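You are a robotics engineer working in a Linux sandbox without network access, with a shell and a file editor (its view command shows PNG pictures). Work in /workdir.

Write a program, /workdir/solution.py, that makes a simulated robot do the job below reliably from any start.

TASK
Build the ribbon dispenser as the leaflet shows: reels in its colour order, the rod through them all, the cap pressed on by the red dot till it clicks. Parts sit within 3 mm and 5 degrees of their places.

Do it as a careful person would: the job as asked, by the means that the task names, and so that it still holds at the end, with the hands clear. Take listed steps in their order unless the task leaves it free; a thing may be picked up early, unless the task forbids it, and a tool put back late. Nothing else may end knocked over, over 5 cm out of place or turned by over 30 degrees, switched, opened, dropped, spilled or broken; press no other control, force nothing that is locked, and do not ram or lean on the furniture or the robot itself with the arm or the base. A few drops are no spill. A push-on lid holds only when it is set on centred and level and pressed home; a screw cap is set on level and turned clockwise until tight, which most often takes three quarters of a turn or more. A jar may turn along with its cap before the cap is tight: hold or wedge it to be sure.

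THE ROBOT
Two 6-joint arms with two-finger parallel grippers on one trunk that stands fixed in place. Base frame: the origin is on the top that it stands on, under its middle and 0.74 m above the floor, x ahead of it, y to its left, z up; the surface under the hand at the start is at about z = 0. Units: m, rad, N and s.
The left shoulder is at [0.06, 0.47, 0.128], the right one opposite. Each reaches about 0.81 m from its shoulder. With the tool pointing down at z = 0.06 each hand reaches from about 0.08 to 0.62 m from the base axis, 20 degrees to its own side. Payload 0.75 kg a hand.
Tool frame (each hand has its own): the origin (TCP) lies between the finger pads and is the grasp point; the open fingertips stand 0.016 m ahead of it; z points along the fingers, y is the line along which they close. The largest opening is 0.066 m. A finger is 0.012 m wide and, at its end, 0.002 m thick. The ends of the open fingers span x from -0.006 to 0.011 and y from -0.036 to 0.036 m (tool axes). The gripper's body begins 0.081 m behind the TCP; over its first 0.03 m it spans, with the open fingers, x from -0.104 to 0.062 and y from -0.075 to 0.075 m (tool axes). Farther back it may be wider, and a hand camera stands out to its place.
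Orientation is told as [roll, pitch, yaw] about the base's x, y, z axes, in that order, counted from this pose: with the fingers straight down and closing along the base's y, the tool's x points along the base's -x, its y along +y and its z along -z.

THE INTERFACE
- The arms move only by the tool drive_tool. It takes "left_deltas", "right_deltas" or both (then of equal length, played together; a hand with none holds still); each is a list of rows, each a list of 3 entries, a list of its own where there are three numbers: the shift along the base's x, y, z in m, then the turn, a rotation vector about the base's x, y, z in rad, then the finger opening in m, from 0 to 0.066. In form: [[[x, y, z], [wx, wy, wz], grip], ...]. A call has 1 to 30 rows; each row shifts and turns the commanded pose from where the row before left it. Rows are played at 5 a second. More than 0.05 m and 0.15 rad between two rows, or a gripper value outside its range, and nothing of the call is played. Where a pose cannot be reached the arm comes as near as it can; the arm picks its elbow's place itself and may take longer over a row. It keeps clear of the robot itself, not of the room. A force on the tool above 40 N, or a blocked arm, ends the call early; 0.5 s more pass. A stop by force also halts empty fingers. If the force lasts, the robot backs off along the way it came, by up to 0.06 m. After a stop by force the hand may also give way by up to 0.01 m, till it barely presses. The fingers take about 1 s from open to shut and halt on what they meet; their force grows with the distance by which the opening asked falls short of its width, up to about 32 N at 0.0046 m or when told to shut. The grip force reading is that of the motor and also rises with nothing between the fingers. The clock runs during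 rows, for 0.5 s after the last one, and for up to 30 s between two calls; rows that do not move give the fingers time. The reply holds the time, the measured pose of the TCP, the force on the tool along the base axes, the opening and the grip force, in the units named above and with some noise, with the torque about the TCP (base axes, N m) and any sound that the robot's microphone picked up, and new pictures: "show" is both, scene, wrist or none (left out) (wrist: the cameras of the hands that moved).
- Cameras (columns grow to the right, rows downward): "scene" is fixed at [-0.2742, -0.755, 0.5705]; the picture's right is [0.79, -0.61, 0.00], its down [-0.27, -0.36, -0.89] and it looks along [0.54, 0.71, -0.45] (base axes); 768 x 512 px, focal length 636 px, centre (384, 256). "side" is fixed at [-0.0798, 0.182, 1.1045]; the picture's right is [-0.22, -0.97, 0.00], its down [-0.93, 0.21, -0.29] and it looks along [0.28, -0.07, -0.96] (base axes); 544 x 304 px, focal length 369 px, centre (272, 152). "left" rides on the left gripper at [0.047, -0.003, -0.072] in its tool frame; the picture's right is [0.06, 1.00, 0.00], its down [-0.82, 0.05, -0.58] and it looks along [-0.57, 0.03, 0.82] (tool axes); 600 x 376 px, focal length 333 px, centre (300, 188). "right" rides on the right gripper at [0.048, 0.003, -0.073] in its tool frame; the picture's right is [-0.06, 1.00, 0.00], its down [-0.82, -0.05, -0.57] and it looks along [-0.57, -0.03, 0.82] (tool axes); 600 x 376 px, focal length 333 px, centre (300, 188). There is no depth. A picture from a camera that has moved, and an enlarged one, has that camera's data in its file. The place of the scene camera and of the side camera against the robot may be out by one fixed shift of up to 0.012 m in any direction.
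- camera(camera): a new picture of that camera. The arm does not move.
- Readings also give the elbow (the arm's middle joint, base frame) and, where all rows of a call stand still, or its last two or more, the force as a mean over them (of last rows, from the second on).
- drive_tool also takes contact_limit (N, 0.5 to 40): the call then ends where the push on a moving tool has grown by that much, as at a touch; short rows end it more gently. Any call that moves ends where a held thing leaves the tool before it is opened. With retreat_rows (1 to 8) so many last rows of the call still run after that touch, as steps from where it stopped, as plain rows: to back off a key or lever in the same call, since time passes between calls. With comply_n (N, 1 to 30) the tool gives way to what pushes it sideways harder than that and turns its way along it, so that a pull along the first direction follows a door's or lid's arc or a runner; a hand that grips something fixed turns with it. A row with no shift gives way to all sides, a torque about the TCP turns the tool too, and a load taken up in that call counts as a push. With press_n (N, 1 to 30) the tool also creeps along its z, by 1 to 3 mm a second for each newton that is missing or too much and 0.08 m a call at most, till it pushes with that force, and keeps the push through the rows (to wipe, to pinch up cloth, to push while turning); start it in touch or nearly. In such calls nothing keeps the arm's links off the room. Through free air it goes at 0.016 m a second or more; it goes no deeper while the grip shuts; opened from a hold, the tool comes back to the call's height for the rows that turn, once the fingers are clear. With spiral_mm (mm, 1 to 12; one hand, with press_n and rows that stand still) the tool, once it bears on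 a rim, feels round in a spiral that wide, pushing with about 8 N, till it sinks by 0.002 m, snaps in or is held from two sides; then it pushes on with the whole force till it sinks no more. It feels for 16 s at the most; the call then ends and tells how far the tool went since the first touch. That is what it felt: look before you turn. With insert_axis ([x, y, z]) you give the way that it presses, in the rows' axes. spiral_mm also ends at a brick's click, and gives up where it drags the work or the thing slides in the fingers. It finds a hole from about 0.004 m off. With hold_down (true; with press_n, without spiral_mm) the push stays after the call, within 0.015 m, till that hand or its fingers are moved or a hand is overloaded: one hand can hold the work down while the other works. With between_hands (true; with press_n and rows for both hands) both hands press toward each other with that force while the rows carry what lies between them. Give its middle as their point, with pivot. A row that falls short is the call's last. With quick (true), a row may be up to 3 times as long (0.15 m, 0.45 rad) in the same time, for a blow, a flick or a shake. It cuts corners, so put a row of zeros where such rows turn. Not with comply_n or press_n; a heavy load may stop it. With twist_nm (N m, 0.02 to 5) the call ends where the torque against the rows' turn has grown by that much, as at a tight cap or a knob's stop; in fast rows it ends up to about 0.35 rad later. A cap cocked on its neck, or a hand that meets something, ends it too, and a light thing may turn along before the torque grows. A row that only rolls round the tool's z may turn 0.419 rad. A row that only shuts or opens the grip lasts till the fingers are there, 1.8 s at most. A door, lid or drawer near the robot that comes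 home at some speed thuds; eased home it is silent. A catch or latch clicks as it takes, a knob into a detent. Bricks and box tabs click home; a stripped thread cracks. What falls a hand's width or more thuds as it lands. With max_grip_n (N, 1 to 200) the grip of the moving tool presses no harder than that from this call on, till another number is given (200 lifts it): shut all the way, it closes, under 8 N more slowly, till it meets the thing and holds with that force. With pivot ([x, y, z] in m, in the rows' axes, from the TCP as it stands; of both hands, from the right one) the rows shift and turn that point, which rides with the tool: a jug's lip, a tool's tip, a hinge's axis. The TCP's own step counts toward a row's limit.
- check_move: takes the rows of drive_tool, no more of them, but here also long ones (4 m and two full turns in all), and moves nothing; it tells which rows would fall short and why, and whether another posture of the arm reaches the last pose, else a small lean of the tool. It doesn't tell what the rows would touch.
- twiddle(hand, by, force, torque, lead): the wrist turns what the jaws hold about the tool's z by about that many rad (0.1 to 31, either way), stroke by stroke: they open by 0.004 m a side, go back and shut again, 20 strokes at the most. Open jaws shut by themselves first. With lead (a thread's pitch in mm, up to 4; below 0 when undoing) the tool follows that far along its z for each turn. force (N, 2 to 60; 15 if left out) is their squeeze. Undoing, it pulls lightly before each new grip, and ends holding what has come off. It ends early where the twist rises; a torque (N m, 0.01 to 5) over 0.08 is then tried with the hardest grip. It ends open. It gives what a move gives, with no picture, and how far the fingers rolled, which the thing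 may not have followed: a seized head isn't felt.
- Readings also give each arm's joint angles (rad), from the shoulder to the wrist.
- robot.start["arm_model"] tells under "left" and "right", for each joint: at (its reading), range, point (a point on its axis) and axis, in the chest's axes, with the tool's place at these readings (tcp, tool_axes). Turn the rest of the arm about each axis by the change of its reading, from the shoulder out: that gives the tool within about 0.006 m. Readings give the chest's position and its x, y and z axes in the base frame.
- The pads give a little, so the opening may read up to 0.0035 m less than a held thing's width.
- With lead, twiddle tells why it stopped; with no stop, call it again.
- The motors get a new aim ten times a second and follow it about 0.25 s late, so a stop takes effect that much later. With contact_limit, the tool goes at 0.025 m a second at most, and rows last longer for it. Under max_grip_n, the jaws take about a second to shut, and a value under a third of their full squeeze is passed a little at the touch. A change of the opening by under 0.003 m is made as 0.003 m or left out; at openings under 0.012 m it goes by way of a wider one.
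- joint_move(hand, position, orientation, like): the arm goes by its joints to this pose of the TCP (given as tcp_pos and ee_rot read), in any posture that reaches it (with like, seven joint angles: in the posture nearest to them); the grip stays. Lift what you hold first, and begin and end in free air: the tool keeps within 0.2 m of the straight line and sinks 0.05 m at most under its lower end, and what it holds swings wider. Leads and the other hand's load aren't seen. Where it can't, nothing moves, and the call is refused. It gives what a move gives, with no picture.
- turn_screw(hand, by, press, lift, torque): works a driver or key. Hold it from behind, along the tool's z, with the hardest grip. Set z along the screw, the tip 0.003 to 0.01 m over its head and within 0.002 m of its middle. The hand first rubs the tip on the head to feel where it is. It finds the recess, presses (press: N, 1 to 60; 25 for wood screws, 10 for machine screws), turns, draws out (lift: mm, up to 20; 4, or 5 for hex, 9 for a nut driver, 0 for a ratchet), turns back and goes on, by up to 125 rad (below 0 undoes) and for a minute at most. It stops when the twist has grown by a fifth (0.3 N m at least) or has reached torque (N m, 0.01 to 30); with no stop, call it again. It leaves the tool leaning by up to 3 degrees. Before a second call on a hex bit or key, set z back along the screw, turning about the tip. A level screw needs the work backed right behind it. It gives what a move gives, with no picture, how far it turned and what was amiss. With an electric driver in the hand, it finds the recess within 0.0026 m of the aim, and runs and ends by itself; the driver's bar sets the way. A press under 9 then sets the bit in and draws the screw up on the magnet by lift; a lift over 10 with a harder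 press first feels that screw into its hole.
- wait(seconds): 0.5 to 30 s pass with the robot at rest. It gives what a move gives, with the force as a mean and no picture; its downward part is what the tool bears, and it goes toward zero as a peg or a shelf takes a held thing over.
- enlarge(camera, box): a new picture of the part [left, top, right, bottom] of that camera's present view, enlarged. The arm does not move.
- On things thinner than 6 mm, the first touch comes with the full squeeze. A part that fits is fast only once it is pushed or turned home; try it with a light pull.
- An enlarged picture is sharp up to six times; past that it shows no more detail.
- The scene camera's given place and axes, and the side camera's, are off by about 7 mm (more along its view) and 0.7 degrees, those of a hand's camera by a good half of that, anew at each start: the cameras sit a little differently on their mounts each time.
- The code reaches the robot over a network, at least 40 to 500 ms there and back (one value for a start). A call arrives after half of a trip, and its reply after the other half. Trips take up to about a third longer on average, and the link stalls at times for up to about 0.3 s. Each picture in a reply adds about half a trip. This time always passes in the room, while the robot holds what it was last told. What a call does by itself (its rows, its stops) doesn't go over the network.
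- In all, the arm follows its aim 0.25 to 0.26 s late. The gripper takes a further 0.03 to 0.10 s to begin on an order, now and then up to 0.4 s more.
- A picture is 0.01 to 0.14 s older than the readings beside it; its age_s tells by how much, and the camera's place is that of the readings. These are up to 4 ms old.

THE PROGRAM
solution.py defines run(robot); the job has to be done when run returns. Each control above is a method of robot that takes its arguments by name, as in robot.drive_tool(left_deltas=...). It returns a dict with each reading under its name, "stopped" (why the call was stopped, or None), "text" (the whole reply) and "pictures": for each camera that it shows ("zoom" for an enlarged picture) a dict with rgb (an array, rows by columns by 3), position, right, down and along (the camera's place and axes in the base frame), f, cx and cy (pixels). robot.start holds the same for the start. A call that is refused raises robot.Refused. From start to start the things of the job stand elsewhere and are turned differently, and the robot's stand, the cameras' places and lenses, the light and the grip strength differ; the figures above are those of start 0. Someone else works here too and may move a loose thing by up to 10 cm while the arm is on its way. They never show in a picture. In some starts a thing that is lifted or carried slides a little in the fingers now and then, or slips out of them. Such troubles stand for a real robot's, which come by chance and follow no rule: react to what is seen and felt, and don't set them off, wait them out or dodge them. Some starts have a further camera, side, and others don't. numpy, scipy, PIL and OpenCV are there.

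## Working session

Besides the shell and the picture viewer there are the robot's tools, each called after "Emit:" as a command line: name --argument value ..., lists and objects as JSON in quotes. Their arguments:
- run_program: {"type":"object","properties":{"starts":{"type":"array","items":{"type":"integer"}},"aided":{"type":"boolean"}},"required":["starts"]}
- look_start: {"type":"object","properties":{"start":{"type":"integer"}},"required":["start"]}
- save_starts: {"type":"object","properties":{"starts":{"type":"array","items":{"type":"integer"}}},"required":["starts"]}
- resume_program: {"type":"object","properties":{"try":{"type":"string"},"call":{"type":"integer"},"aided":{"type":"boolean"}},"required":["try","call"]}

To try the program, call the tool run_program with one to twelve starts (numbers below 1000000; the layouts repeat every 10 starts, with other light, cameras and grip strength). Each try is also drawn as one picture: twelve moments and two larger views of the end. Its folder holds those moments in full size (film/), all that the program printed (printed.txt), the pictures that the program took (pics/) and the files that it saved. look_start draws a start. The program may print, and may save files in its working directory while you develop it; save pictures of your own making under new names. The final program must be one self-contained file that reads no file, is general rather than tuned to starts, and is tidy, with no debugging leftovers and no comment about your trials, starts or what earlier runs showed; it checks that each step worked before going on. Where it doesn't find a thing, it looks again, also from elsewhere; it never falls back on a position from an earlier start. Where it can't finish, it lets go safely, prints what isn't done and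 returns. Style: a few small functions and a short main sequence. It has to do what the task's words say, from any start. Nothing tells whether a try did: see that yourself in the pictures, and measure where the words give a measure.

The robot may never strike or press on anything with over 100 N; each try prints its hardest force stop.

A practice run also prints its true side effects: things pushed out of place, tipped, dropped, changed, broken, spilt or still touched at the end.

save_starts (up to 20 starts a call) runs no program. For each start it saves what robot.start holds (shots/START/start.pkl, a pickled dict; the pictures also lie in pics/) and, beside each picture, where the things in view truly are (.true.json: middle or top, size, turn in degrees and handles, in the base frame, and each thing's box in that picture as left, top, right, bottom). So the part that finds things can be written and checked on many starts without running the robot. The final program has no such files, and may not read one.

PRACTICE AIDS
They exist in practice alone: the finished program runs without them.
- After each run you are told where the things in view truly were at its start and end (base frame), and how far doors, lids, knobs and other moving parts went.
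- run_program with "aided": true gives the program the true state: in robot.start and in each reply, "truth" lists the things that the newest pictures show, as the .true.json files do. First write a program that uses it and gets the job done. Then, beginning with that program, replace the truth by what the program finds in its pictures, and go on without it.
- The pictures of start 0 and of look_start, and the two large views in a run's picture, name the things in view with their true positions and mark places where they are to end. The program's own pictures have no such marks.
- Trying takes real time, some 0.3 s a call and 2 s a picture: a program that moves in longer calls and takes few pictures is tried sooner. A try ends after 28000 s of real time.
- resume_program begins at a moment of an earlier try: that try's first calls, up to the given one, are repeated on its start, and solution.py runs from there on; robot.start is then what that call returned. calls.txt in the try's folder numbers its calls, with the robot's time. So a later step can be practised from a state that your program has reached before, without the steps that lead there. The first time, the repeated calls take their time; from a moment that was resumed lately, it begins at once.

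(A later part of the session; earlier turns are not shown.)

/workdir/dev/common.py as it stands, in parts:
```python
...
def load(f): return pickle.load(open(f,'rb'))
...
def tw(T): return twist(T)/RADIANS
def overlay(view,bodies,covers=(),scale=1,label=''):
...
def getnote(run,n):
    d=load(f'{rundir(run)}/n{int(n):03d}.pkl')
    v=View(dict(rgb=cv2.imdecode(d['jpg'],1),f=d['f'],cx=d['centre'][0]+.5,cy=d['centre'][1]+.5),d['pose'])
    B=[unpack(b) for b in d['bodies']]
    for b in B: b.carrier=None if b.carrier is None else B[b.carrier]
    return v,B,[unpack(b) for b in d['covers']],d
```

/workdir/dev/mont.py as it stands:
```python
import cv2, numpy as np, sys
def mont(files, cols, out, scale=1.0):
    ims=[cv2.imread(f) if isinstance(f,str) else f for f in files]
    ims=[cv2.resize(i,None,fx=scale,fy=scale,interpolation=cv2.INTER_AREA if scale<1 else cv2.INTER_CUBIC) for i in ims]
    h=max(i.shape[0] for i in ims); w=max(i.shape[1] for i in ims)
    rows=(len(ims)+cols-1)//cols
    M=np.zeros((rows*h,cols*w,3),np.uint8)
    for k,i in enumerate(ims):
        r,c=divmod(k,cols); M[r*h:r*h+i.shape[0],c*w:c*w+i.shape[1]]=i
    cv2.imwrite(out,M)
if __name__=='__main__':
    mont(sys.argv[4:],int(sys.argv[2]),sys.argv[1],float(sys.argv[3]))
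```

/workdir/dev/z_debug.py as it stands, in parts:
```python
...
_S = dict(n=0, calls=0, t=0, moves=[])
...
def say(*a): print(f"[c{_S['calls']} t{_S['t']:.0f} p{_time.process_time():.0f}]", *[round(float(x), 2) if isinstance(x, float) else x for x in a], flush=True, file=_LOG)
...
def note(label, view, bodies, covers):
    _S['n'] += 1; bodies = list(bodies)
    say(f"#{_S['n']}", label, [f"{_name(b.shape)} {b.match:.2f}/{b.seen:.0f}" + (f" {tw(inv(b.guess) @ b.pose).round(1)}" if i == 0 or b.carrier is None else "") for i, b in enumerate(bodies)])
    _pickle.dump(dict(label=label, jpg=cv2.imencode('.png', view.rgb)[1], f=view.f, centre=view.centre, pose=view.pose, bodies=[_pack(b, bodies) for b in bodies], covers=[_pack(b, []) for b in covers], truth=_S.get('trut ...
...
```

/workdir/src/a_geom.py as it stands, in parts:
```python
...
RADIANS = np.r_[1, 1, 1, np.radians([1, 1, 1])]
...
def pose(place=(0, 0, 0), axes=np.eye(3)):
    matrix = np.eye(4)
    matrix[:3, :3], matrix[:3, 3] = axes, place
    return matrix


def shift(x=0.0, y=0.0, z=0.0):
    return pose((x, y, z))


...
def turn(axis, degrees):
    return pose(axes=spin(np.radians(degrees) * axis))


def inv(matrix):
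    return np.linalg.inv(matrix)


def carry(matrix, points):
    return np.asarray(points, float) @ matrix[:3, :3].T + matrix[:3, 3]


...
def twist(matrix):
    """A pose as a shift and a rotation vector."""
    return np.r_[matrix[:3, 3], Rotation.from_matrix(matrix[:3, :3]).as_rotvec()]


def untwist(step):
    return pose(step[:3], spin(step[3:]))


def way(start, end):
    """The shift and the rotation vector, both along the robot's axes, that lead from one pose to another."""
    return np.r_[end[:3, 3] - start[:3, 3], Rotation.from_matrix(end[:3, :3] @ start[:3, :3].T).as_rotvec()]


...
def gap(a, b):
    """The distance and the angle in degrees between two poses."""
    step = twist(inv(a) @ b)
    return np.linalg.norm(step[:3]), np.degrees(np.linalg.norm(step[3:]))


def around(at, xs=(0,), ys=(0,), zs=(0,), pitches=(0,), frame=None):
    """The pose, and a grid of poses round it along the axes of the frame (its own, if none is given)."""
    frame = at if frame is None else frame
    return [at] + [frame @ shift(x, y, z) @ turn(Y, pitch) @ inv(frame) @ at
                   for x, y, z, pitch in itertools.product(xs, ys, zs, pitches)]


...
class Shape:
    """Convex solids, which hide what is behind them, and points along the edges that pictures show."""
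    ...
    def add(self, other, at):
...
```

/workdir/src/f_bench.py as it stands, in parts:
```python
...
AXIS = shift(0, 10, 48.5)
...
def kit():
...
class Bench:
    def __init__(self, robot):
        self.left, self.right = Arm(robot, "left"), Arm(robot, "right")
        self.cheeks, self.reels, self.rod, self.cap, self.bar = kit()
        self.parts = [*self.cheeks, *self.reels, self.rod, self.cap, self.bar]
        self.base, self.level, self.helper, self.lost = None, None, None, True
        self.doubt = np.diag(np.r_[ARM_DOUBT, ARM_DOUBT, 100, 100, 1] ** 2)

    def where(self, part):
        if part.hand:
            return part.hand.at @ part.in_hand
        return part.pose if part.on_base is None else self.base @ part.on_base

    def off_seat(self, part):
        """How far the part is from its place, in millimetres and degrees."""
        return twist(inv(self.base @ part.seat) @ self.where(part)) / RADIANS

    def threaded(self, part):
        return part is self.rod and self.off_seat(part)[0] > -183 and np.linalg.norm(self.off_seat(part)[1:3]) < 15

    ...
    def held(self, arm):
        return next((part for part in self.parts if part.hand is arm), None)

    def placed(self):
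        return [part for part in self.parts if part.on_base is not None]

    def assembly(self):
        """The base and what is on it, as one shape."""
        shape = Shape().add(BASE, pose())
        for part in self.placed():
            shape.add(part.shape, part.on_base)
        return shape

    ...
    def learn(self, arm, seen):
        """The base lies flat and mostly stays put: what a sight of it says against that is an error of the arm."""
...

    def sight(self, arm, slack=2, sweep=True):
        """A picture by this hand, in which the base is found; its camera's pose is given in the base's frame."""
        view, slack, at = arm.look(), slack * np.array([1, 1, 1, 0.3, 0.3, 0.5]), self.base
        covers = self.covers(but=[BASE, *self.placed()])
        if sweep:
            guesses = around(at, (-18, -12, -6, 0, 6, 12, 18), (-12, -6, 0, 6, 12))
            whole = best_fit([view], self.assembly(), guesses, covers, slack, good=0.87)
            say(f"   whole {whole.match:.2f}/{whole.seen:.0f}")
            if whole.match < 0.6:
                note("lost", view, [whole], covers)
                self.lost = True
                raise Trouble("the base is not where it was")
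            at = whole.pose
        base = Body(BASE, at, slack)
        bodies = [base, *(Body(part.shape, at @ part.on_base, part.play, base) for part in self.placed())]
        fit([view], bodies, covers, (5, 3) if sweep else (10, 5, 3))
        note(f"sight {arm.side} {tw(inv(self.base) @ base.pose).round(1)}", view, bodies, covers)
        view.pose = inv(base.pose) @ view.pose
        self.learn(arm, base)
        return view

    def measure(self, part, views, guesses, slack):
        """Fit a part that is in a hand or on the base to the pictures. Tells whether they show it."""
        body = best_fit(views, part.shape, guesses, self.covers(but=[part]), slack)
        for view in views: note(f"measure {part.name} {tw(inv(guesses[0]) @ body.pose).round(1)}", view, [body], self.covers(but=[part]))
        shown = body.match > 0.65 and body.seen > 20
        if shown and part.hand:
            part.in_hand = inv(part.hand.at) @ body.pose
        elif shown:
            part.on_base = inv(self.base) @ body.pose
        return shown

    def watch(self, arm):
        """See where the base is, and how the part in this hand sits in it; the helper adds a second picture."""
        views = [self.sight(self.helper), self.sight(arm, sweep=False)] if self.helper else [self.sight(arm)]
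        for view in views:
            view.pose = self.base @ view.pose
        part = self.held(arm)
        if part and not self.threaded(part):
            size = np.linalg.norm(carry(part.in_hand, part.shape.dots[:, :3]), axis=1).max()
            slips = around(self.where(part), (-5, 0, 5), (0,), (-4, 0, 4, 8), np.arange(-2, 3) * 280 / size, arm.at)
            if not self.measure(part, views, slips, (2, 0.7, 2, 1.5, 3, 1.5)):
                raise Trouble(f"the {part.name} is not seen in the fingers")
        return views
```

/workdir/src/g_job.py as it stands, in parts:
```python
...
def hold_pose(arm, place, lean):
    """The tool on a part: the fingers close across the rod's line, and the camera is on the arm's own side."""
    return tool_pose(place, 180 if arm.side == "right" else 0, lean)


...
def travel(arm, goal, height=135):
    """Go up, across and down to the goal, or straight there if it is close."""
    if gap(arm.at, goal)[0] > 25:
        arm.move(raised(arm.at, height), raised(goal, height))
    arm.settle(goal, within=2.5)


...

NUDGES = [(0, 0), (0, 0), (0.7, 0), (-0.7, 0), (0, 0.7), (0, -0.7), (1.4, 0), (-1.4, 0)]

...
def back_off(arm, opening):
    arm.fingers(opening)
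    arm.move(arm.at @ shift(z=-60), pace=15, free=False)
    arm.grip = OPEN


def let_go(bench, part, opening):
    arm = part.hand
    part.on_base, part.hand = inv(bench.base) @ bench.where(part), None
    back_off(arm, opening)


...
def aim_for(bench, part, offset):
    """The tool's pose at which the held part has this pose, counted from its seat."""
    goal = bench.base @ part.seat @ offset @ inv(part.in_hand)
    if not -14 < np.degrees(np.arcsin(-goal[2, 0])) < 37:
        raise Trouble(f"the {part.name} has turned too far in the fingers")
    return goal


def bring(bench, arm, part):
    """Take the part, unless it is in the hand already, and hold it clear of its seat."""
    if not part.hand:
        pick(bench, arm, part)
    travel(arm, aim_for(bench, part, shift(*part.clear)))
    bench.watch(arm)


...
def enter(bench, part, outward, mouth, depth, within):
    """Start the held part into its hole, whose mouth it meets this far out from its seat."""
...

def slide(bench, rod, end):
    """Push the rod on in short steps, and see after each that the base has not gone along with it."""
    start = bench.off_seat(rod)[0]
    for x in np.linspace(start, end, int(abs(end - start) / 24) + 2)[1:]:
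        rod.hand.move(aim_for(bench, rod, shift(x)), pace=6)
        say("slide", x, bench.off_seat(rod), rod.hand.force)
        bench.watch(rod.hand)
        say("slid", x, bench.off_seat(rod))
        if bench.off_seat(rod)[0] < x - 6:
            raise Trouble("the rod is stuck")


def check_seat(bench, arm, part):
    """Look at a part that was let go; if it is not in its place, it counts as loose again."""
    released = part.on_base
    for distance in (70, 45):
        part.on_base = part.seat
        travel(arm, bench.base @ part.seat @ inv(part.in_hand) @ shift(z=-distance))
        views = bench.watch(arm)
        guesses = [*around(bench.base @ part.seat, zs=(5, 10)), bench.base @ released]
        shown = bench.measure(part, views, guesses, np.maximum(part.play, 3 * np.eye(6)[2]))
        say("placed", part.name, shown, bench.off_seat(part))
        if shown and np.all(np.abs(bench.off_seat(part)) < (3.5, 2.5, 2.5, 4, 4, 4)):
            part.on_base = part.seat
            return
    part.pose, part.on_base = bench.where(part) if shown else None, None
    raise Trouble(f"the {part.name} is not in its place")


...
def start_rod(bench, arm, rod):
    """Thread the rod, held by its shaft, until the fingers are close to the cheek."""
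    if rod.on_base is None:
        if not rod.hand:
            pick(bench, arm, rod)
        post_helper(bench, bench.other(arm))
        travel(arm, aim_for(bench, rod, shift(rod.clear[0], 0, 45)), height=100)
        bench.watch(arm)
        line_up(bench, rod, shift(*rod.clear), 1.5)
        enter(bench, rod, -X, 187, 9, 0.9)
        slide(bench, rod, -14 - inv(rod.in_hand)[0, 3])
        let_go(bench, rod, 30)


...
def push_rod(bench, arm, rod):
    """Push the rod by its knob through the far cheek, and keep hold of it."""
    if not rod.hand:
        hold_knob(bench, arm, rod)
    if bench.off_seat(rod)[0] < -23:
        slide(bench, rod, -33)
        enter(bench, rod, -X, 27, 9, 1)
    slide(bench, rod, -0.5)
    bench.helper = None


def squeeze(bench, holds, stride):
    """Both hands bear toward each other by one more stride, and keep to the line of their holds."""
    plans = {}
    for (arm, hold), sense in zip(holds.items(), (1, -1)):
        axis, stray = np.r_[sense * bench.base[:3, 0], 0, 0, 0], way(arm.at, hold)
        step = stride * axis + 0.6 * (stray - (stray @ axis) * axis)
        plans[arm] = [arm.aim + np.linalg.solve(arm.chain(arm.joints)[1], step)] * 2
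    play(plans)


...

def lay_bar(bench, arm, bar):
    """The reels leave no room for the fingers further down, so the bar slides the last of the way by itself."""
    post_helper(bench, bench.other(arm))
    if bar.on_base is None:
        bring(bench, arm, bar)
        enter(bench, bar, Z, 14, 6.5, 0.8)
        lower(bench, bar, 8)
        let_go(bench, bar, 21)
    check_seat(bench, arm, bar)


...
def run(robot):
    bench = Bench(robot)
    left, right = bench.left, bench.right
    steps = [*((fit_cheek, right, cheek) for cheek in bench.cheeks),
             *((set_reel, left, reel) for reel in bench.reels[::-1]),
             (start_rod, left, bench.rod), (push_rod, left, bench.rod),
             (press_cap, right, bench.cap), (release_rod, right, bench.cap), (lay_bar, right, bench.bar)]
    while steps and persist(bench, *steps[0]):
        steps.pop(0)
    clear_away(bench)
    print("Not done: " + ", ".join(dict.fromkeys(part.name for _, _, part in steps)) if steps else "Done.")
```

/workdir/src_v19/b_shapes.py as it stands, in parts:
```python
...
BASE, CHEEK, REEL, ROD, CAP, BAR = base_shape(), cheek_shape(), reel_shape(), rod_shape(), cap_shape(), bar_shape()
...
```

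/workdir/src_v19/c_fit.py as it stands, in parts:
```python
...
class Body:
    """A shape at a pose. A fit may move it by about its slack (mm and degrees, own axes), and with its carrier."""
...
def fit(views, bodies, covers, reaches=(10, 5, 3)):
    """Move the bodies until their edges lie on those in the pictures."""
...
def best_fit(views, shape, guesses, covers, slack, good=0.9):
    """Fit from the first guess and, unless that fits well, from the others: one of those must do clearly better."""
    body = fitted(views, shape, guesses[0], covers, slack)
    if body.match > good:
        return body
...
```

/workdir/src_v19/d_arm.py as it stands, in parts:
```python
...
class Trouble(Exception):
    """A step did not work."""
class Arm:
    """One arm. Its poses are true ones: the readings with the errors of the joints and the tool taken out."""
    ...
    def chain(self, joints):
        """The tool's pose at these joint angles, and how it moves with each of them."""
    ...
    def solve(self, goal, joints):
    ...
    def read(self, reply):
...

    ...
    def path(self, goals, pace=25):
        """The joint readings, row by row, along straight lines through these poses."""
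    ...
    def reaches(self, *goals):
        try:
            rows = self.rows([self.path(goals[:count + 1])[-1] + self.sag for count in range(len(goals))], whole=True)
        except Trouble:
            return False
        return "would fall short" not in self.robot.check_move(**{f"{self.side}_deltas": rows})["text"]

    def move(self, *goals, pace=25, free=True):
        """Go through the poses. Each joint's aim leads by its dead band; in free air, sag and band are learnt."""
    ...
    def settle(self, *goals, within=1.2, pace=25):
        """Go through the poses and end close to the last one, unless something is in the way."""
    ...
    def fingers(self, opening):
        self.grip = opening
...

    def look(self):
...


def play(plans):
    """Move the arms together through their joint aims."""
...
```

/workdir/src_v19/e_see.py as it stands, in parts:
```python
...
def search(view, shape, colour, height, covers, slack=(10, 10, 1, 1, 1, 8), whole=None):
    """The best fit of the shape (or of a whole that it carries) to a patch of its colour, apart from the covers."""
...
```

```bash
cd /workdir && cat >> dev/z_debug.py <<'EOF'
def _save(bench, index):
    side = lambda a: a.side if a else None
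    st = dict(arms={a.side: {k: v for k, v in a.__dict__.items() if k != 'robot'} for a in (bench.left, bench.right)},
              parts=[dict(pose=p.pose, on_base=p.on_base, in_hand=p.in_hand, taken=p.taken, hand=side(p.hand)) for p in bench.parts],
              bench={k: v for k, v in bench.__dict__.items() if k in ('base', 'level', 'lost', 'doubt', 'post')}, helper=side(bench.helper), index=index, calls=_S['calls'])
    _pickle.dump(st, open(f"state{index}.pkl", 'wb'))
    say('STEP', index, 'call', _S['calls'])
_persist = persist
_RESUME = None
def persist(bench, step, arm, part):
    index = _S['step'] = _S.get('step', -1) + 1
    if _RESUME and index < _RESUME['index']: return True
    _save(bench, index)
    return _persist(bench, step, arm, part)
_binit = Bench.__init__
def _bench_init(self, robot):
    global _RESUME
    import os
    if not os.path.exists('/workdir/dev/resume.pkl'): return _binit(self, robot)
    _RESUME = st = _pickle.load(open('/workdir/dev/resume.pkl', 'rb'))
    _ainit = Arm.__init__
    def ainit(a, robot, side): a.__dict__.update(st['arms'][side]); a.robot = robot
    Arm.__init__ = ainit; _binit(self, robot); Arm.__init__ = _ainit
    arms = {'left': self.left, 'right': self.right, None: None}
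    for p, d in zip(self.parts, st['parts']): p.__dict__.update(d); p.hand = arms[d['hand']]
    self.__dict__.update(st['bench']); self.helper = arms[st['helper']]; _S['calls'] = st['calls']
Bench.__init__ = _bench_init
EOF
cat dev/common.py; cat dev/summ.py; head -5 runs/021_start32/calls.txt; sed -n 408,412p runs/021_start32/calls.txt | cut -c1-200
```

```text
import sys,pickle,glob,os
sys.path.insert(0,'/workdir/dev')
from mont import mont
for _f in sorted(glob.glob('/workdir/src/[a-y]_*.py')): exec(compile(open(_f).read(),_f,'exec'),globals())
np.set_printoptions(precision=2,suppress=True,linewidth=190)
def load(f): return pickle.load(open(f,'rb'))
def note(*a): pass
say=print
def campose(p):
    R=np.c_[p['right'],p['down'],p['along']]; u,_,v=np.linalg.svd(R); return pose(np.array(p['position'])*1e3,u@v)
def tw(T): return twist(T)/RADIANS
def overlay(view,bodies,covers=(),scale=1,label=''):
    im=cv2.resize(np.ascontiguousarray(view.rgb[...,::-1]),None,fx=scale,fy=scale,interpolation=cv2.INTER_CUBIC)
    for b in bodies:
        t=Trace(view,b,[*bodies,*covers],3)
        if not len(t.points): continue
        m,w=t.misses(1.0)
        for p,ww in zip(t.pixels,w):
            q=((p+0.5)*scale-0.5)*16
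            cv2.circle(im,(int(q[0]),int(q[1])),8,(0,255,0) if ww>0.15 else (255,0,255),-1,cv2.LINE_AA,4)
    cv2.putText(im,label,(3,14),0,0.5,(0,255,255),1)
    return im
def unpack(d):
    b=Body(None,None); b.__dict__.update(d)
    if isinstance(d['shape'],str): b.name=d['shape']; b.shape=globals()[d['shape']]
    else: b.name='?'; b.shape=Shape(); b.shape.__dict__.update(d['shape'])
    return b
def rundir(r): return r if os.path.isdir(r) else sorted(glob.glob(f'/workdir/runs/{r}*'))[-1]
def getnote(run,n):
    d=load(f'{rundir(run)}/n{int(n):03d}.pkl')
    v=View(dict(rgb=cv2.imdecode(d['jpg'],1),f=d['f'],cx=d['centre'][0]+.5,cy=d['centre'][1]+.5),d['pose'])
    B=[unpack(b) for b in d['bodies']]
    for b in B: b.carrier=None if b.carrier is None else B[b.carrier]
    return v,B,[unpack(b) for b in d['covers']],d
import sys,glob,re
for d in sorted(glob.glob('/workdir/runs/%s_*'%sys.argv[1]),key=lambda d:int(d.split('start')[-1])):
    L=open(d+'/log.txt').read().splitlines()
    n=lambda w:sum(w in l for l in L)
    ent={k:n('entered '+k) for k in ('cheek','rod','cap','guide')}; ent['reel']=sum('entered' in l and 'reel' in l for l in L)
    print(d.split('/')[-1],L[-1].split(']')[0]+']',ent,'press',n('] press'))
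    for l in L:
        if 'TROUBLE' in l or ('<<' in l and 'snap' not in l): print('    ',l[:int(sys.argv[2]) if len(sys.argv)>2 else 150])
1 4.9 s drive_tool
2 6.6 s drive_tool
3 11.5 s drive_tool
4 13.3 s drive_tool
5 15.0 s drive_tool
408 730.9 s drive_tool
409 732.6 s drive_tool
410 732.9 s camera
411 736.7 s check_move
412 737.0 s check_move
```

```bash
cd /workdir && nproc && cat > dev/lostchk.py <<'EOF'
from common import *
import re, random
from multiprocessing import Pool
def job(a):
    run,n=a
    v,B,C,d=getnote(run,n)
    base=B[0]; loads=B[1:]
    sh=Shape().add(BASE,pose())
    for b in loads: sh.add(b.shape,inv(base.pose)@b.guess)
    slack=2*np.array([1,1,1,.3,.3,.5]); rng=np.random.default_rng(n); out=[]
    ang=rng.uniform(0,6.28); r=rng.uniform(30,90)
    for at in (base.pose, base.pose@shift(r*np.cos(ang),r*np.sin(ang))@turn(Z,rng.uniform(-10,10))):
        whole=best_fit([v],sh,around(at,(-18,-12,-6,0,6,12,18),(-12,-6,0,6,12)),C,slack,good=.87)
        nb=Body(BASE,whole.pose,slack)
        bodies=[nb,*(Body(b.shape,whole.pose@inv(base.pose)@b.guess,b.slack,nb) for b in loads)]
        fit([v],bodies,C,(5,3))
        seen=sum(b.seen for b in bodies)
        out+= [whole.match, sum(b.match*b.seen for b in bodies)/max(seen,1), seen, gap(whole.pose,base.pose)[0]]
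    return (run,n,len(loads),*out)
jobs=[]
for run in sorted(glob.glob('/workdir/runs/021_*')):
    L=open(run+'/log.txt').read().splitlines()
    for i,l in enumerate(L):
        m=re.search(r'#(\d+) sight',l); w=re.search(r'whole (\S+)/',L[i-1])
        if m and w and (float(w[1])<0.8 or random.random()<0.12): jobs.append((run,int(m[1])))
print(len(jobs))
with Pool(os.cpu_count()) as p: R=p.map(job,jobs)
pickle.dump(R,open('lost.pkl','wb'))
A=np.array([r[2:] for r in R])
print('true whole',np.sort(A[:,1])[:15]); print('true joint',np.sort(A[:,2])[:15])
F=A[A[:,8]>8]
print('false whole',np.sort(F[:,5])[::-1][:20]); print('false joint',np.sort(F[:,6])[::-1][:20], len(F))
print(F[np.argsort(-F[:,6])[:12]])
EOF
cd dev && time OMP_NUM_THREADS=1 OPENBLAS_NUM_THREADS=1 timeout 550 python3 lostchk.py
```

```text
2
69
true whole [0.68 0.68 0.69 0.7  0.73 0.75 0.75 0.76 0.77 0.78 0.79 0.8  0.83 0.83 0.83]
true joint [0.68 0.74 0.76 0.77 0.78 0.8  0.8  0.8  0.84 0.85 0.87 0.87 0.88 0.89 0.9 ]
false whole [0.97 0.7  0.68 0.67 0.65 0.64 0.63 0.62 0.61 0.59 0.59 0.55 0.51 0.49 0.49 0.47 0.46 0.45 0.45 0.44]
false joint [0.94 0.73 0.73 0.69 0.69 0.67 0.66 0.66 0.66 0.65 0.62 0.59 0.54 0.53 0.53 0.5  0.5  0.49 0.49 0.47] 68
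[[  3.     0.95   0.97 182.85   0.19   0.97   0.94 116.46  68.14]
 [  6.     0.96   0.97 794.17   2.08   0.68   0.73 639.33  78.95]
 [  6.     0.94   0.95 803.43   1.61   0.64   0.73 796.66  38.02]
 [  6.     0.78   0.94 173.03   1.22   0.7    0.69   9.03  96.87]
 [  6.     0.98   0.99 575.82   0.58   0.67   0.69 215.91  66.81]
 [  6.     0.94   0.98 786.29   1.64   0.63   0.67 841.24  42.95]
 [  6.     0.75   0.85 825.64   0.14   0.59   0.66 741.13  37.78]
 [  6.     0.89   0.93 780.33   1.57   0.65   0.66 546.88  80.1 ]
 [  6.     0.95   0.97 801.43   1.36   0.61   0.66 670.71  85.74]
 [  6.     0.94   0.96 798.2    2.04   0.62   0.65 840.95  42.38]
 [  6.     0.94   0.94 772.92   0.79   0.59   0.62 662.93  80.92]
 [  4.     0.96   0.96 759.23   0.37   0.51   0.59 745.08  25.26]]
real	3m50.282s
user	5m46.898s
sys	0m37.656s
```

```bash
cd /workdir && grep -n -B12 -A3 "lost" runs/021_start37/log.txt | cut -c1-260 | head -40; grep -n "whole 0\.[5-7]" runs/021_*/log.txt | cut -c1-100
```

```text
405-[c319 t555 p69] #143 cap ['CAP 0.93/39 [-0.2  0.2 -0.1 -0.  -0.2  5.4]']
406-[c333 t555 p71] hold (4, 0, 12.5) -10 0 margin 4
407-[c337 t566 p71] #144 pick cap [ 1.1  1.9  1.3 -0.3  1.1  0.6] z 21.0 ['CAP 0.91/75 [ 1.1  1.9  1.3 -0.3  1.1  0.6]']
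408-[c344 t566 p71] hold (4, 0, 12.5) -10 0 margin 10
409-[c349 t577 p71] grip 20.3 [-0.11 -0.   -0.51 -0.05 -0.17  0.14]
410-[c354 t588 p73]    whole 0.85/88
411-[c354 t588 p73] #145 sight right [ 0.6  0.3 -0.5 -0.3  0.3  0.3] ['BASE 0.99/27 [ 0.1 -0.2  0.3 -0.1  0.   0. ]', 'CHEEK 0.00/0', 'CHEEK 0.77/48', 'REEL 0.00/0', 'REEL 0.00/0', 'REEL 0.00/0', 'REEL 0.79/11']
412-[c354 t588 p73]    learn right [ 0.68  0.54 -0.35  0.02  0.39  0.47] chi 0.95
413-[c354 t588 p73] #146 measure cap [ 0.3  0.2 -2.6 -0.  -0.2 -0.4] ['CAP 1.00/73 [ 0.3  0.2 -2.6 -0.  -0.2 -0.4]']
414-[c354 t588 p73]    truth reel rod est-true [ 0.53 -2.56  0.36] yaw 9.0 tilt 90 est pitch -0.06
415-[c354 t588 p73]    truth red rod cap est-true [ 1.33 -3.26 -1.21] yaw -68.0 tilt 90 est pitch -0.07
416-[c360 t599 p76]    whole 0.59/135
417:[c360 t599 p76] #147 lost ['None 0.59/135 [-0.4  0.4 -2.1 -0.1 -0.5 -0.4]']
418-[c360 t599 p76] TROUBLE cap the base is not where it was
419-[c375 t630 p93] #148 base ['None 0.94/596 [ 0.1  0.8 -4.   0.4  1.7  0. ]']
420-[c375 t630 p93]    learn right [-2.05  0.82 -3.15 -0.31  0.94 -0.11] chi 23.21
runs/021_start37/log.txt:416:[c360 t599 p76]    whole 0.59/135
runs/021_start37/log.txt:439:[c435 t706 p103]    whole 0.75/177
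runs/021_start37/log.txt:447:[c437 t712 p107]    whole 0.78/191
runs/021_start38/log.txt:116:[c122 t217 p23]    whole 0.73/266
runs/021_start38/log.txt:142:[c148 t260 p28]    whole 0.77/192
runs/021_start38/log.txt:155:[c158 t275 p29]    whole 0.79/191
runs/021_start38/log.txt:178:[c186 t317 p38]    whole 0.68/179
runs/021_start38/log.txt:220:[c216 t366 p45]    whole 0.78/211
runs/021_start46/log.txt:324:[c345 t514 p45]    whole 0.68/816
runs/021_start46/log.txt:331:[c351 t530 p54]    whole 0.69/845
runs/021_start46/log.txt:341:[c358 t551 p62]    whole 0.67/856
runs/021_start46/log.txt:350:[c366 t569 p70]    whole 0.75/892
runs/021_start46/log.txt:360:[c373 t589 p79]    whole 0.75/842
```

```bash
cd /workdir/dev && cat > t1.py <<'EOF'
from common import *
v,B,C,d=getnote('021_start37',147)
ch,re_,rod,cap,bar=kit()
at=B[0].pose; slack=2*np.array([1,1,1,.3,.3,.5])
nb=Body(BASE,at,slack); bodies=[nb,*(Body(p.shape,at@p.seat,p.play,nb) for p in ch+re_)]
fit([v],bodies,C,(5,3))
print([(round(b.match,2),round(b.seen)) for b in bodies], sum(b.match*b.seen for b in bodies)/sum(b.seen for b in bodies), tw(inv(B[0].guess)@nb.pose), nb.doubt/RADIANS)
cv2.imwrite('m1.png',overlay(v,bodies,C,1.6))
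EOF
python3 t1.py
```

```text
[(np.float64(0.63), 4), (0.0, 0), (np.float64(0.8), 60), (0.0, 0), (0.0, 0), (0.0, 0), (np.float64(0.85), 70)] 0.8188473662870351 [-0.06  0.59 -1.73 -0.07 -0.39 -0.48] [0.52 0.88 0.71 0.5  0.44 0.5 ]
```

View /workdir/dev/m1.png

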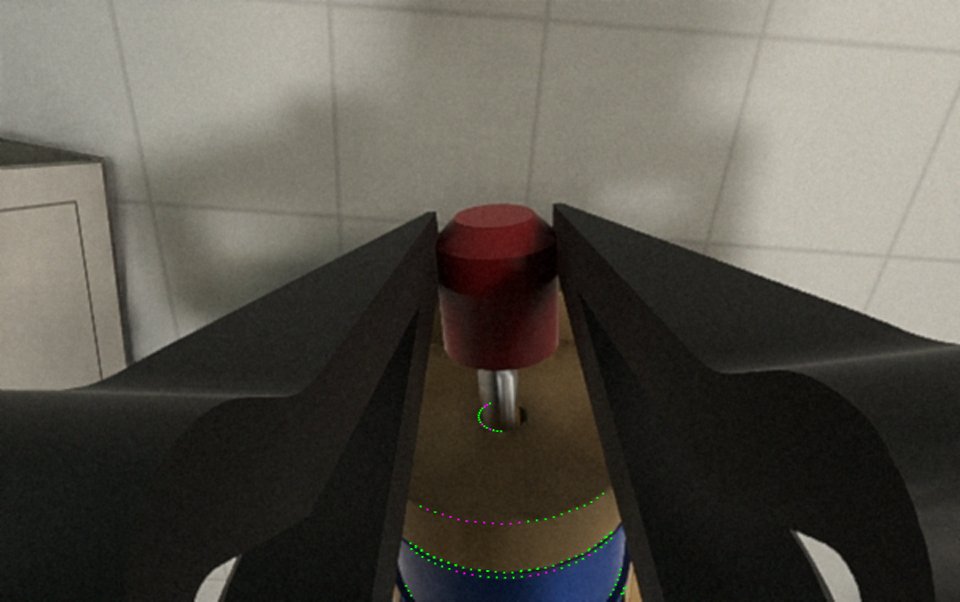

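```bash
cd /workdir && cp -r src src_v20 && cat > /tmp/ed.py <<'EOF'
def sub(f,a,b):
    f='/workdir/src/'+f if not f.startswith('/') else f
    s=open(f).read(); assert s.count(a)==1,(f,s.count(a),a); open(f,'w').write(s.replace(a,b))
def between(f,a,b,new):
    f='/workdir/src/'+f
    s=open(f).read(); i=s.index(a); j=s.index(b,i) if b else len(s); open(f,'w').write(s[:i]+new+s[j:])
EOF
cat > /tmp/e1.py <<'EOF'
exec(open('/tmp/ed.py').read())
between('f_bench.py','    def sight(self','    def measure(','''    def locate(self, view, slack=2, sweep=True):
        """The base as the view shows it, with the parts on it as further landmarks."""
        at, slack = self.base, slack * np.array([1, 1, 1, 0.3, 0.3, 0.5])
        covers = self.covers(but=[BASE, *self.placed()])
        if sweep:
            guesses = around(at, (-18, -12, -6, 0, 6, 12, 18), (-12, -6, 0, 6, 12))
            at = best_fit([view], self.assembly(), guesses, covers, slack, good=0.87).pose
        base = Body(BASE, at, slack)
        bodies = [base, *(Body(part.shape, at @ part.on_base, part.play, base) for part in self.placed())]
        fit([view], bodies, covers, (5, 3) if sweep else (10, 5, 3))
        note(f"sight {tw(inv(self.base) @ base.pose).round(1)}", view, bodies, covers)
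        if sweep and sum((body.match - 0.63) * body.seen for body in bodies) <= 0:
            self.lost = True
            raise Trouble("the base is not where it was")
        return base

    def sight(self, arm, slack=2, sweep=True):
        """A picture by this hand, in which the base is found; its camera's pose is given in the base's frame."""
        view = arm.look()
        base = self.locate(view, slack, sweep)
        view.pose = inv(base.pose) @ view.pose
        self.learn(arm, base)
        return view

    def follow(self):
        """See how far the base has slid since the last watch, by the helper's camera, which has stood still."""
        view = self.helper.look()
        view.pose = self.post
        self.base = self.base @ untwist(twist(inv(self.base) @ self.locate(view).pose) * [1, 1, 0, 0, 0, 1])

''')
between('f_bench.py','    def watch(self',None,'''    def watch(self, arm):
        """See where the base is, and how the part in this hand sits in it; the helper adds a second picture."""
        part = self.held(arm)
        if self.helper and self.threaded(part):
            return self.follow()
        views = [self.sight(self.helper), self.sight(arm, sweep=False)] if self.helper else [self.sight(arm)]
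        for view in views:
            view.pose = self.base @ view.pose
        self.post = views[0].pose
        if part and not self.threaded(part):
            size = np.linalg.norm(carry(part.in_hand, part.shape.dots[:, :3]), axis=1).max()
            slips = around(self.where(part), (-5, 0, 5), (0,), (-4, 0, 4, 8), np.arange(-2, 3) * 280 / size, arm.at)
            if not self.measure(part, views, slips, (2, 0.7, 2, 1.5, 3, 1.5)):
                raise Trouble(f"the {part.name} is not seen in the fingers")
        return views
''')
sub('f_bench.py','self.base, self.level, self.helper, self.lost = None, None, None, True','self.base = self.level = self.helper = self.post = None\n        self.lost = True')
between('g_job.py','def slide(','def check_seat(','''def slide(bench, rod, end, lift):
    """Push the rod on in short steps, a little high so that its tip stays low. If the base goes along, draw back."""
    for attempt, (pitch, yaw) in enumerate(NUDGES[1:5]):
        start = bench.off_seat(rod)[0] - 8 * (attempt > 0)
        for x in np.linspace(start, end, int(abs(end - start) / 15) + 2):
            nudge = turn(Y, 0.3 * lift + pitch) @ turn(Z, yaw)
            rod.hand.move(aim_for(bench, rod, shift(x, 0, lift) @ nudge), pace=6)
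            say("slide", x, bench.off_seat(rod), rod.hand.force)
            bench.watch(rod.hand)
            say("slid", x, bench.off_seat(rod))
            if bench.off_seat(rod)[0] < x - 5:
                say("TROUBLE snag")
                break
        else:
            return
    raise Trouble("the rod is stuck")


''')
sub('g_job.py','slide(bench, rod, -14 - inv(rod.in_hand)[0, 3])','slide(bench, rod, -14 - inv(rod.in_hand)[0, 3], 1)')
sub('g_job.py','slide(bench, rod, -33)','slide(bench, rod, -33, 1)')
sub('g_job.py','slide(bench, rod, -0.5)','slide(bench, rod, -0.5, 0)')
sub('g_job.py','def check_seat(bench, arm, part):','def check_seat(bench, arm, part, along=3.5):')
sub('g_job.py','< (3.5, 2.5, 2.5, 4, 4, 4)','< (along, 2.5, 2.5, 4, 4, 4)')
between('g_job.py','def squeeze(','def lay_bar(','''def squeeze(bench, limit):
    """Both hands bear toward each other along the rod, until the cap clicks or the push has grown to the limit.
    The last of the way is left to the hand that feels less of its own friction."""
    lines, senses = {bench.left: bench.left.at, bench.right: bench.right.at}, {bench.left: 1, bench.right: -1}
    pushing = list(lines)
    with suppress(Trouble):
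        for _ in range(60):
            loads, plans = {arm: np.linalg.norm(arm.force) for arm in pushing}, {}
            pushing = pushing if max(loads.values()) < 22 else [min(loads, key=loads.get)]
            if bench.right.clicked or min(loads.values()) > limit:
                break
            for arm, line in lines.items():
                axis, stray = np.r_[senses[arm] * bench.base[:3, 0], 0, 0, 0], way(arm.at, line)
                step = 1.4 * (arm in pushing) * axis + 0.6 * (stray - (stray @ axis) * axis)
                plans[arm] = [arm.aim + np.linalg.solve(arm.chain(arm.joints)[1], step)] * 2
            play(plans)
            say("press", *(tw(inv(bench.base @ AXIS) @ a.at)[:3] for a in lines), *(a.force @ bench.base[:3, :3] for a in lines), [a.side for a in pushing])
    play({arm: [arm.aim + share * (arm.joints + arm.sag - arm.aim) for share in (0.3, 0.6, 1, 1)] for arm in lines})


def set_on_cap(bench, arm, cap):
    """Push the cap onto the rod, against the hand that holds the knob, as hard as the two grips hold."""
    if not bench.rod.hand:
        push_rod(bench, bench.left, bench.rod)
    arm.clicked = False
    bring(bench, arm, cap)
    enter(bench, cap, X, 14.5, 7.5, 0.8)
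    squeeze(bench, LIMIT)


def back_up(bench, arm, x):
    """Set the tips of the shut fingers on the rod's line, this far along it."""
    for lean in (30, 35, 25, 20):
        tips = AXIS @ hold_pose(arm, (x, 0, -2), lean) @ shift(2.4, 0, -16)
        if arm.reaches(bench.base @ tips @ shift(z=-50), bench.base @ tips):
            break
    say("back up", arm.side, lean)
    travel(arm, bench.base @ tips @ shift(z=-50), height=100)
    bench.watch(arm)
    arm.fingers(0)
    arm.settle(bench.base @ tips, pace=10)


def press_cap(bench, arm, cap):
    """A cap that is too stiff for the grips is pressed home between the fingertips."""
    if cap.on_base is None and not (cap.hand and arm.clicked):
        set_on_cap(bench, arm, cap)
    for part in (part for part in (cap, bench.rod) if part.hand):
        let_go(bench, part, 40)
    bench.rod.on_base = bench.rod.seat
    if not arm.clicked:
        check_seat(bench, arm, cap, along=9)
        back_up(bench, bench.left, -119)
        back_up(bench, bench.right, 123)
        squeeze(bench, 40)
        for hand in (bench.right, bench.left):
            back_off(hand, 0)
    if not arm.clicked:
        raise Trouble("the cap did not click")
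    check_seat(bench, arm, cap)


''')
sub('g_job.py','(press_cap, right, bench.cap), (release_rod, right, bench.cap), ','(press_cap, right, bench.cap), ')
sub('g_job.py','NUDGES = ','LIMIT = 24\nNUDGES = ')
sub('d_arm.py','''        return "would fall short" not in self.robot.check_move(**{f"{self.side}_deltas": rows})["text"]''','''        text = self.robot.check_move(**{f"{self.side}_deltas": rows})["text"]
        if "would fall short" in text: say("   unreachable", text[:300].replace("\\n", " "))
        return "would fall short" not in text''')
EOF
python3 /tmp/e1.py && dev/build.sh
```

```text
1368 solution.py
```

Emit:
run_program --starts '[30,31,32,35,46]' --aided true

```text
start 30: the program ran to its end; ended at 771 s after 414 calls; force stops 0; side effects: none; picture: runs/023_start30/film.png
truly, at the start (base frame, m): dispenser base middle [0.202, 0.037, 0.018], turned -94.0 degrees; dispenser cheek middle [0.211, -0.124, 0.043], turned -104.0 degrees; dispenser cheek middle [0.196, -0.182, 0.043], turned -104.0 degrees; red satin reel middle [0.249, 0.284, 0.038], turned -61.0 degrees; yellow satin reel middle [0.19, 0.389, 0.038], turned -61.0 degrees; green satin reel middle [0.278, 0.232, 0.038], turned -61.0 degrees; blue satin reel middle [0.219, 0.336, 0.038], turned -61.0 degrees; guide bar middle [0.171, -0.279, 0.024], turned -104.0 degrees; reel rod middle [0.029, 0.167, 0.024], turned 10.0 degrees; red rod cap middle [-0.001, -0.175, 0.02], turned 123.0 degrees; reel cradle middle [0.234, 0.31, 0.008], turned -61.0 degrees; orange overlock cone middle [0.53, 0.505, 0.051], turned -90.0 degrees; teal overlock cone middle [0.55, 0.58, 0.051], turned -90.0 degrees; leaflet middle [0.47, 0.051, 0.133], turned -88.0 degrees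; parts board middle [0.188, -0.216, 0.009], turned -104.0 degrees; rod rest middle [0.03, 0.163, 0.012], turned -80.0 degrees
truly, at the end (base frame, m): dispenser base middle [0.203, 0.033, 0.018], turned -94.0 degrees; dispenser cheek middle [0.207, -0.048, 0.042], turned -94.0 degrees; dispenser cheek middle [0.218, 0.112, 0.042], turned -94.0 degrees; red satin reel middle [0.217, 0.091, 0.048], turned -94.0 degrees; yellow satin reel middle [0.214, 0.052, 0.048], turned -92.0 degrees; green satin reel middle [0.211, 0.011, 0.048], turned -94.0 degrees; blue satin reel middle [0.208, -0.03, 0.048], turned -94.0 degrees; guide bar middle [0.163, 0.035, 0.027], turned -94.0 degrees; reel rod middle [0.213, 0.038, 0.048], turned -4.0 degrees; red rod cap middle [0.205, -0.067, 0.048], turned -3.0 degrees; reel cradle middle [0.233, 0.31, 0.008], turned -61.0 degrees; parts board middle [0.188, -0.215, 0.009], turned -104.0 degrees; orange overlock cone middle [0.53, 0.505, 0.051], turned -90.0 degrees; teal overlock cone middle [0.55, 0.58, 0.051], turned -90.0 degrees; rod rest middle [0.03, 0.163, 0.012], turned -80.0 degrees
Done.

start 31: the program ran to its end; ended at 852 s after 480 calls; force stops 0; side effects: none; picture: runs/023_start31/film.png
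truly, at the start (base frame, m): dispenser base middle [0.183, -0.087, 0.018], turned -89.0 degrees; dispenser cheek middle [0.308, -0.195, 0.043], turned -88.0 degrees; dispenser cheek middle [0.31, -0.255, 0.043], turned -88.0 degrees; red satin reel middle [0.168, 0.205, 0.038], turned -99.0 degrees; yellow satin reel middle [0.186, 0.323, 0.038], turned -99.0 degrees; green satin reel middle [0.159, 0.146, 0.038], turned -99.0 degrees; blue satin reel middle [0.177, 0.264, 0.038], turned -99.0 degrees; guide bar middle [0.313, -0.355, 0.024], turned -88.0 degrees; reel rod middle [0.022, 0.214, 0.024], turned 8.0 degrees; red rod cap middle [0.024, -0.224, 0.02], turned 115.0 degrees; leaflet middle [0.417, 0.077, 0.133], turned -93.0 degrees; parts board middle [0.311, -0.29, 0.009], turned -88.0 degrees; reel cradle middle [0.173, 0.235, 0.008], turned -99.0 degrees; rod rest middle [0.024, 0.21, 0.012], turned -82.0 degrees; orange overlock cone middle [0.53, 0.405, 0.051], turned -90.0 degrees; cap rest middle [0.024, -0.224, 0.006], turned -65.0 degrees
truly, at the end (base frame, m): dispenser base middle [0.183, -0.09, 0.018], turned -89.0 degrees; dispenser cheek middle [0.194, -0.17, 0.042], turned -89.0 degrees; dispenser cheek middle [0.192, -0.011, 0.042], turned -89.0 degrees; red satin reel middle [0.192, -0.031, 0.048], turned -89.0 degrees; yellow satin reel middle [0.193, -0.071, 0.048], turned -87.0 degrees; green satin reel middle [0.193, -0.111, 0.048], turned -89.0 degrees; blue satin reel middle [0.194, -0.152, 0.048], turned -89.0 degrees; guide bar middle [0.144, -0.091, 0.027], turned -89.0 degrees; reel rod middle [0.193, -0.085, 0.048], turned 1.0 degrees; red rod cap middle [0.195, -0.19, 0.048], turned -179.0 degrees; parts board middle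 [0.311, -0.289, 0.009], turned -88.0 degrees; reel cradle middle [0.171, 0.235, 0.008], turned -99.0 degrees; orange overlock cone middle [0.53, 0.405, 0.051], turned -90.0 degrees; teal overlock cone middle [0.55, 0.48, 0.051], turned -90.0 degrees; cap rest middle [0.023, -0.224, 0.006], turned -65.0 degrees; rod rest middle [0.023, 0.21, 0.012], turned -82.0 degrees
Done.

start 32: the program ran to its end; ended at 854 s after 544 calls; force stops 0; side effects: none; picture: runs/023_start32/film.png
truly, at the start (base frame, m): dispenser base middle [0.149, -0.046, 0.018], turned -107.0 degrees; dispenser cheek middle [0.223, -0.265, 0.043], turned -88.0 degrees; dispenser cheek middle [0.225, -0.325, 0.043], turned -88.0 degrees; red satin reel middle [0.32, 0.104, 0.038], turned -77.0 degrees; yellow satin reel middle [0.292, 0.221, 0.038], turned -77.0 degrees; green satin reel middle [0.333, 0.046, 0.038], turned -77.0 degrees; blue satin reel middle [0.306, 0.163, 0.038], turned -77.0 degrees; guide bar middle [0.228, -0.425, 0.024], turned -88.0 degrees; reel rod middle [0.11, 0.257, 0.024], turned -25.0 degrees; red rod cap middle [-0.008, -0.265, 0.02], turned 120.0 degrees; leaflet middle [0.491, -0.124, 0.133], turned -92.0 degrees; reel cradle middle [0.313, 0.133, 0.008], turned -77.0 degrees; orange overlock cone middle [0.53, 0.405, 0.051], turned -90.0 degrees; parts board middle [0.226, -0.36, 0.009], turned -88.0 degrees; rod rest middle [0.109, 0.253, 0.012], turned -115.0 degrees; teal overlock cone middle [0.55, 0.48, 0.051], turned -90.0 degrees
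truly, at the end (base frame, m): dispenser base middle [0.148, -0.047, 0.018], turned -107.0 degrees; dispenser cheek middle [0.135, -0.126, 0.042], turned -107.0 degrees; dispenser cheek middle [0.182, 0.026, 0.042], turned -107.0 degrees; red satin reel middle [0.175, 0.006, 0.048], turned -107.0 degrees; yellow satin reel middle [0.163, -0.032, 0.048], turned -107.0 degrees; green satin reel middle [0.151, -0.07, 0.048], turned -109.0 degrees; blue satin reel middle [0.14, -0.108, 0.048], turned -108.0 degrees; guide bar middle [0.228, -0.425, 0.024], turned -88.0 degrees; reel rod middle [0.16, -0.045, 0.048], turned -17.0 degrees; red rod cap middle [0.129, -0.146, 0.048], turned 163.0 degrees; parts board middle [0.226, -0.36, 0.009], turned -88.0 degrees; rod rest middle [0.109, 0.253, 0.012], turned -115.0 degrees; teal overlock cone middle [0.55, 0.48, 0.051], turned -90.0 degrees; reel cradle middle [0.313, 0.134, 0.008], turned -77.0 degrees; cap rest middle [-0.009, -0.266, 0.006], turned -60.0 degrees; leaflet middle [0.491, -0.124, 0.133], turned -92.0 degrees
Trouble with the guide bar: the guide bar is out of reach
Trouble with the guide bar: the guide bar is out of reach
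Trouble with the guide bar: the guide bar is out of reach
Trouble with the guide bar: the guide bar is out of reach
Trouble with the guide bar: the guide bar is out of reach
Not done: guide bar

start 35: the program ran to its end; ended at 807 s after 468 calls; force stops 0; side effects: none; picture: runs/023_start35/film.png
truly, at the start (base frame, m): dispenser base middle [0.202, -0.045, 0.018], turned -58.0 degrees; dispenser cheek middle [0.326, -0.224, 0.043], turned -118.0 degrees; dispenser cheek middle [0.298, -0.277, 0.043], turned -118.0 degrees; red satin reel middle [0.223, 0.182, 0.038], turned -76.0 degrees; yellow satin reel middle [0.193, 0.298, 0.038], turned -76.0 degrees; green satin reel middle [0.238, 0.124, 0.038], turned -76.0 degrees; blue satin reel middle [0.208, 0.24, 0.038], turned -76.0 degrees; guide bar middle [0.251, -0.365, 0.024], turned -118.0 degrees; reel rod middle [0.024, 0.224, 0.024], turned -23.0 degrees; red rod cap middle [0.016, -0.286, 0.02], turned 94.0 degrees; leaflet middle [0.463, 0.063, 0.133], turned -95.0 degrees; reel cradle middle [0.215, 0.211, 0.008], turned -76.0 degrees; parts board middle [0.282, -0.307, 0.009], turned -118.0 degrees; orange overlock cone middle [0.53, 0.405, 0.051], turned -90.0 degrees; teal overlock cone middle [0.55, 0.48, 0.051], turned -90.0 degrees; rod rest middle [0.023, 0.22, 0.012], turned -113.0 degrees
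truly, at the end (base frame, m): dispenser base middle [0.204, -0.047, 0.018], turned -57.0 degrees; dispenser cheek middle [0.169, 0.026, 0.042], turned -57.0 degrees; dispenser cheek middle [0.256, -0.108, 0.042], turned -57.0 degrees; red satin reel middle [0.181, 0.008, 0.048], turned -57.0 degrees; yellow satin reel middle [0.203, -0.026, 0.048], turned -57.0 degrees; green satin reel middle [0.224, -0.059, 0.048], turned -57.0 degrees; blue satin reel middle [0.245, -0.091, 0.048], turned -57.0 degrees; guide bar middle [0.171, -0.068, 0.027], turned -57.0 degrees; reel rod middle [0.21, -0.037, 0.048], turned 33.0 degrees; red rod cap middle [0.267, -0.125, 0.048], turned 33.0 degrees; parts board middle [0.281, -0.307, 0.009], turned -118.0 degrees; reel cradle middle [0.214, 0.211, 0.008], turned -76.0 degrees; orange overlock cone middle [0.53, 0.405, 0.051], turned -90.0 degrees; teal overlock cone middle [0.55, 0.48, 0.051], turned -90.0 degrees; cap rest middle [0.014, -0.287, 0.006], turned -86.0 degrees; rod rest middle [0.022, 0.22, 0.012], turned -113.0 degrees
Done.

start 46: the program ran to its end; ended at 728 s after 439 calls; force stops 0; side effects: none; picture: runs/023_start46/film.png
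truly, at the start (base frame, m): dispenser base middle [0.181, 0.062, 0.018], turned -87.0 degrees; dispenser cheek middle [0.186, -0.1, 0.043], turned -91.0 degrees; dispenser cheek middle [0.184, -0.16, 0.043], turned -91.0 degrees; red satin reel middle [0.188, 0.317, 0.038], turned -101.0 degrees; yellow satin reel middle [0.211, 0.435, 0.038], turned -101.0 degrees; green satin reel middle [0.177, 0.258, 0.038], turned -101.0 degrees; blue satin reel middle [0.2, 0.376, 0.038], turned -101.0 degrees; guide bar middle [0.183, -0.26, 0.024], turned -91.0 degrees; reel rod middle [0.01, 0.242, 0.024], turned 7.0 degrees; red rod cap middle [0.098, -0.172, 0.02], turned 127.0 degrees; orange overlock cone middle [0.53, 0.505, 0.051], turned -90.0 degrees; teal overlock cone middle [0.55, 0.58, 0.051], turned -90.0 degrees; reel cradle middle [0.194, 0.347, 0.008], turned -101.0 degrees; parts board middle [0.184, -0.195, 0.009], turned -91.0 degrees
truly, at the end (base frame, m): dispenser base middle [0.18, 0.057, 0.018], turned -88.0 degrees; dispenser cheek middle [0.193, -0.023, 0.042], turned -88.0 degrees; dispenser cheek middle [0.188, 0.137, 0.042], turned -88.0 degrees; red satin reel middle [0.189, 0.116, 0.048], turned -88.0 degrees; yellow satin reel middle [0.19, 0.075, 0.048], turned -88.0 degrees; green satin reel middle [0.191, 0.036, 0.048], turned -88.0 degrees; blue satin reel middle [0.192, -0.003, 0.048], turned -88.0 degrees; guide bar middle [0.141, 0.055, 0.027], turned -88.0 degrees; reel rod middle [0.19, 0.062, 0.048], turned 2.0 degrees; red rod cap middle [0.194, -0.043, 0.048], turned 2.0 degrees; reel cradle middle [0.192, 0.347, 0.008], turned -101.0 degrees; orange overlock cone middle [0.53, 0.505, 0.051], turned -90.0 degrees;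 parts board middle [0.184, -0.194, 0.009], turned -91.0 degrees; teal overlock cone middle [0.55, 0.58, 0.051], turned -90.0 degrees; cap rest middle [0.097, -0.173, 0.006], turned -53.0 degrees; rod rest middle [0.01, 0.237, 0.012], turned -83.0 degrees
Done.
```

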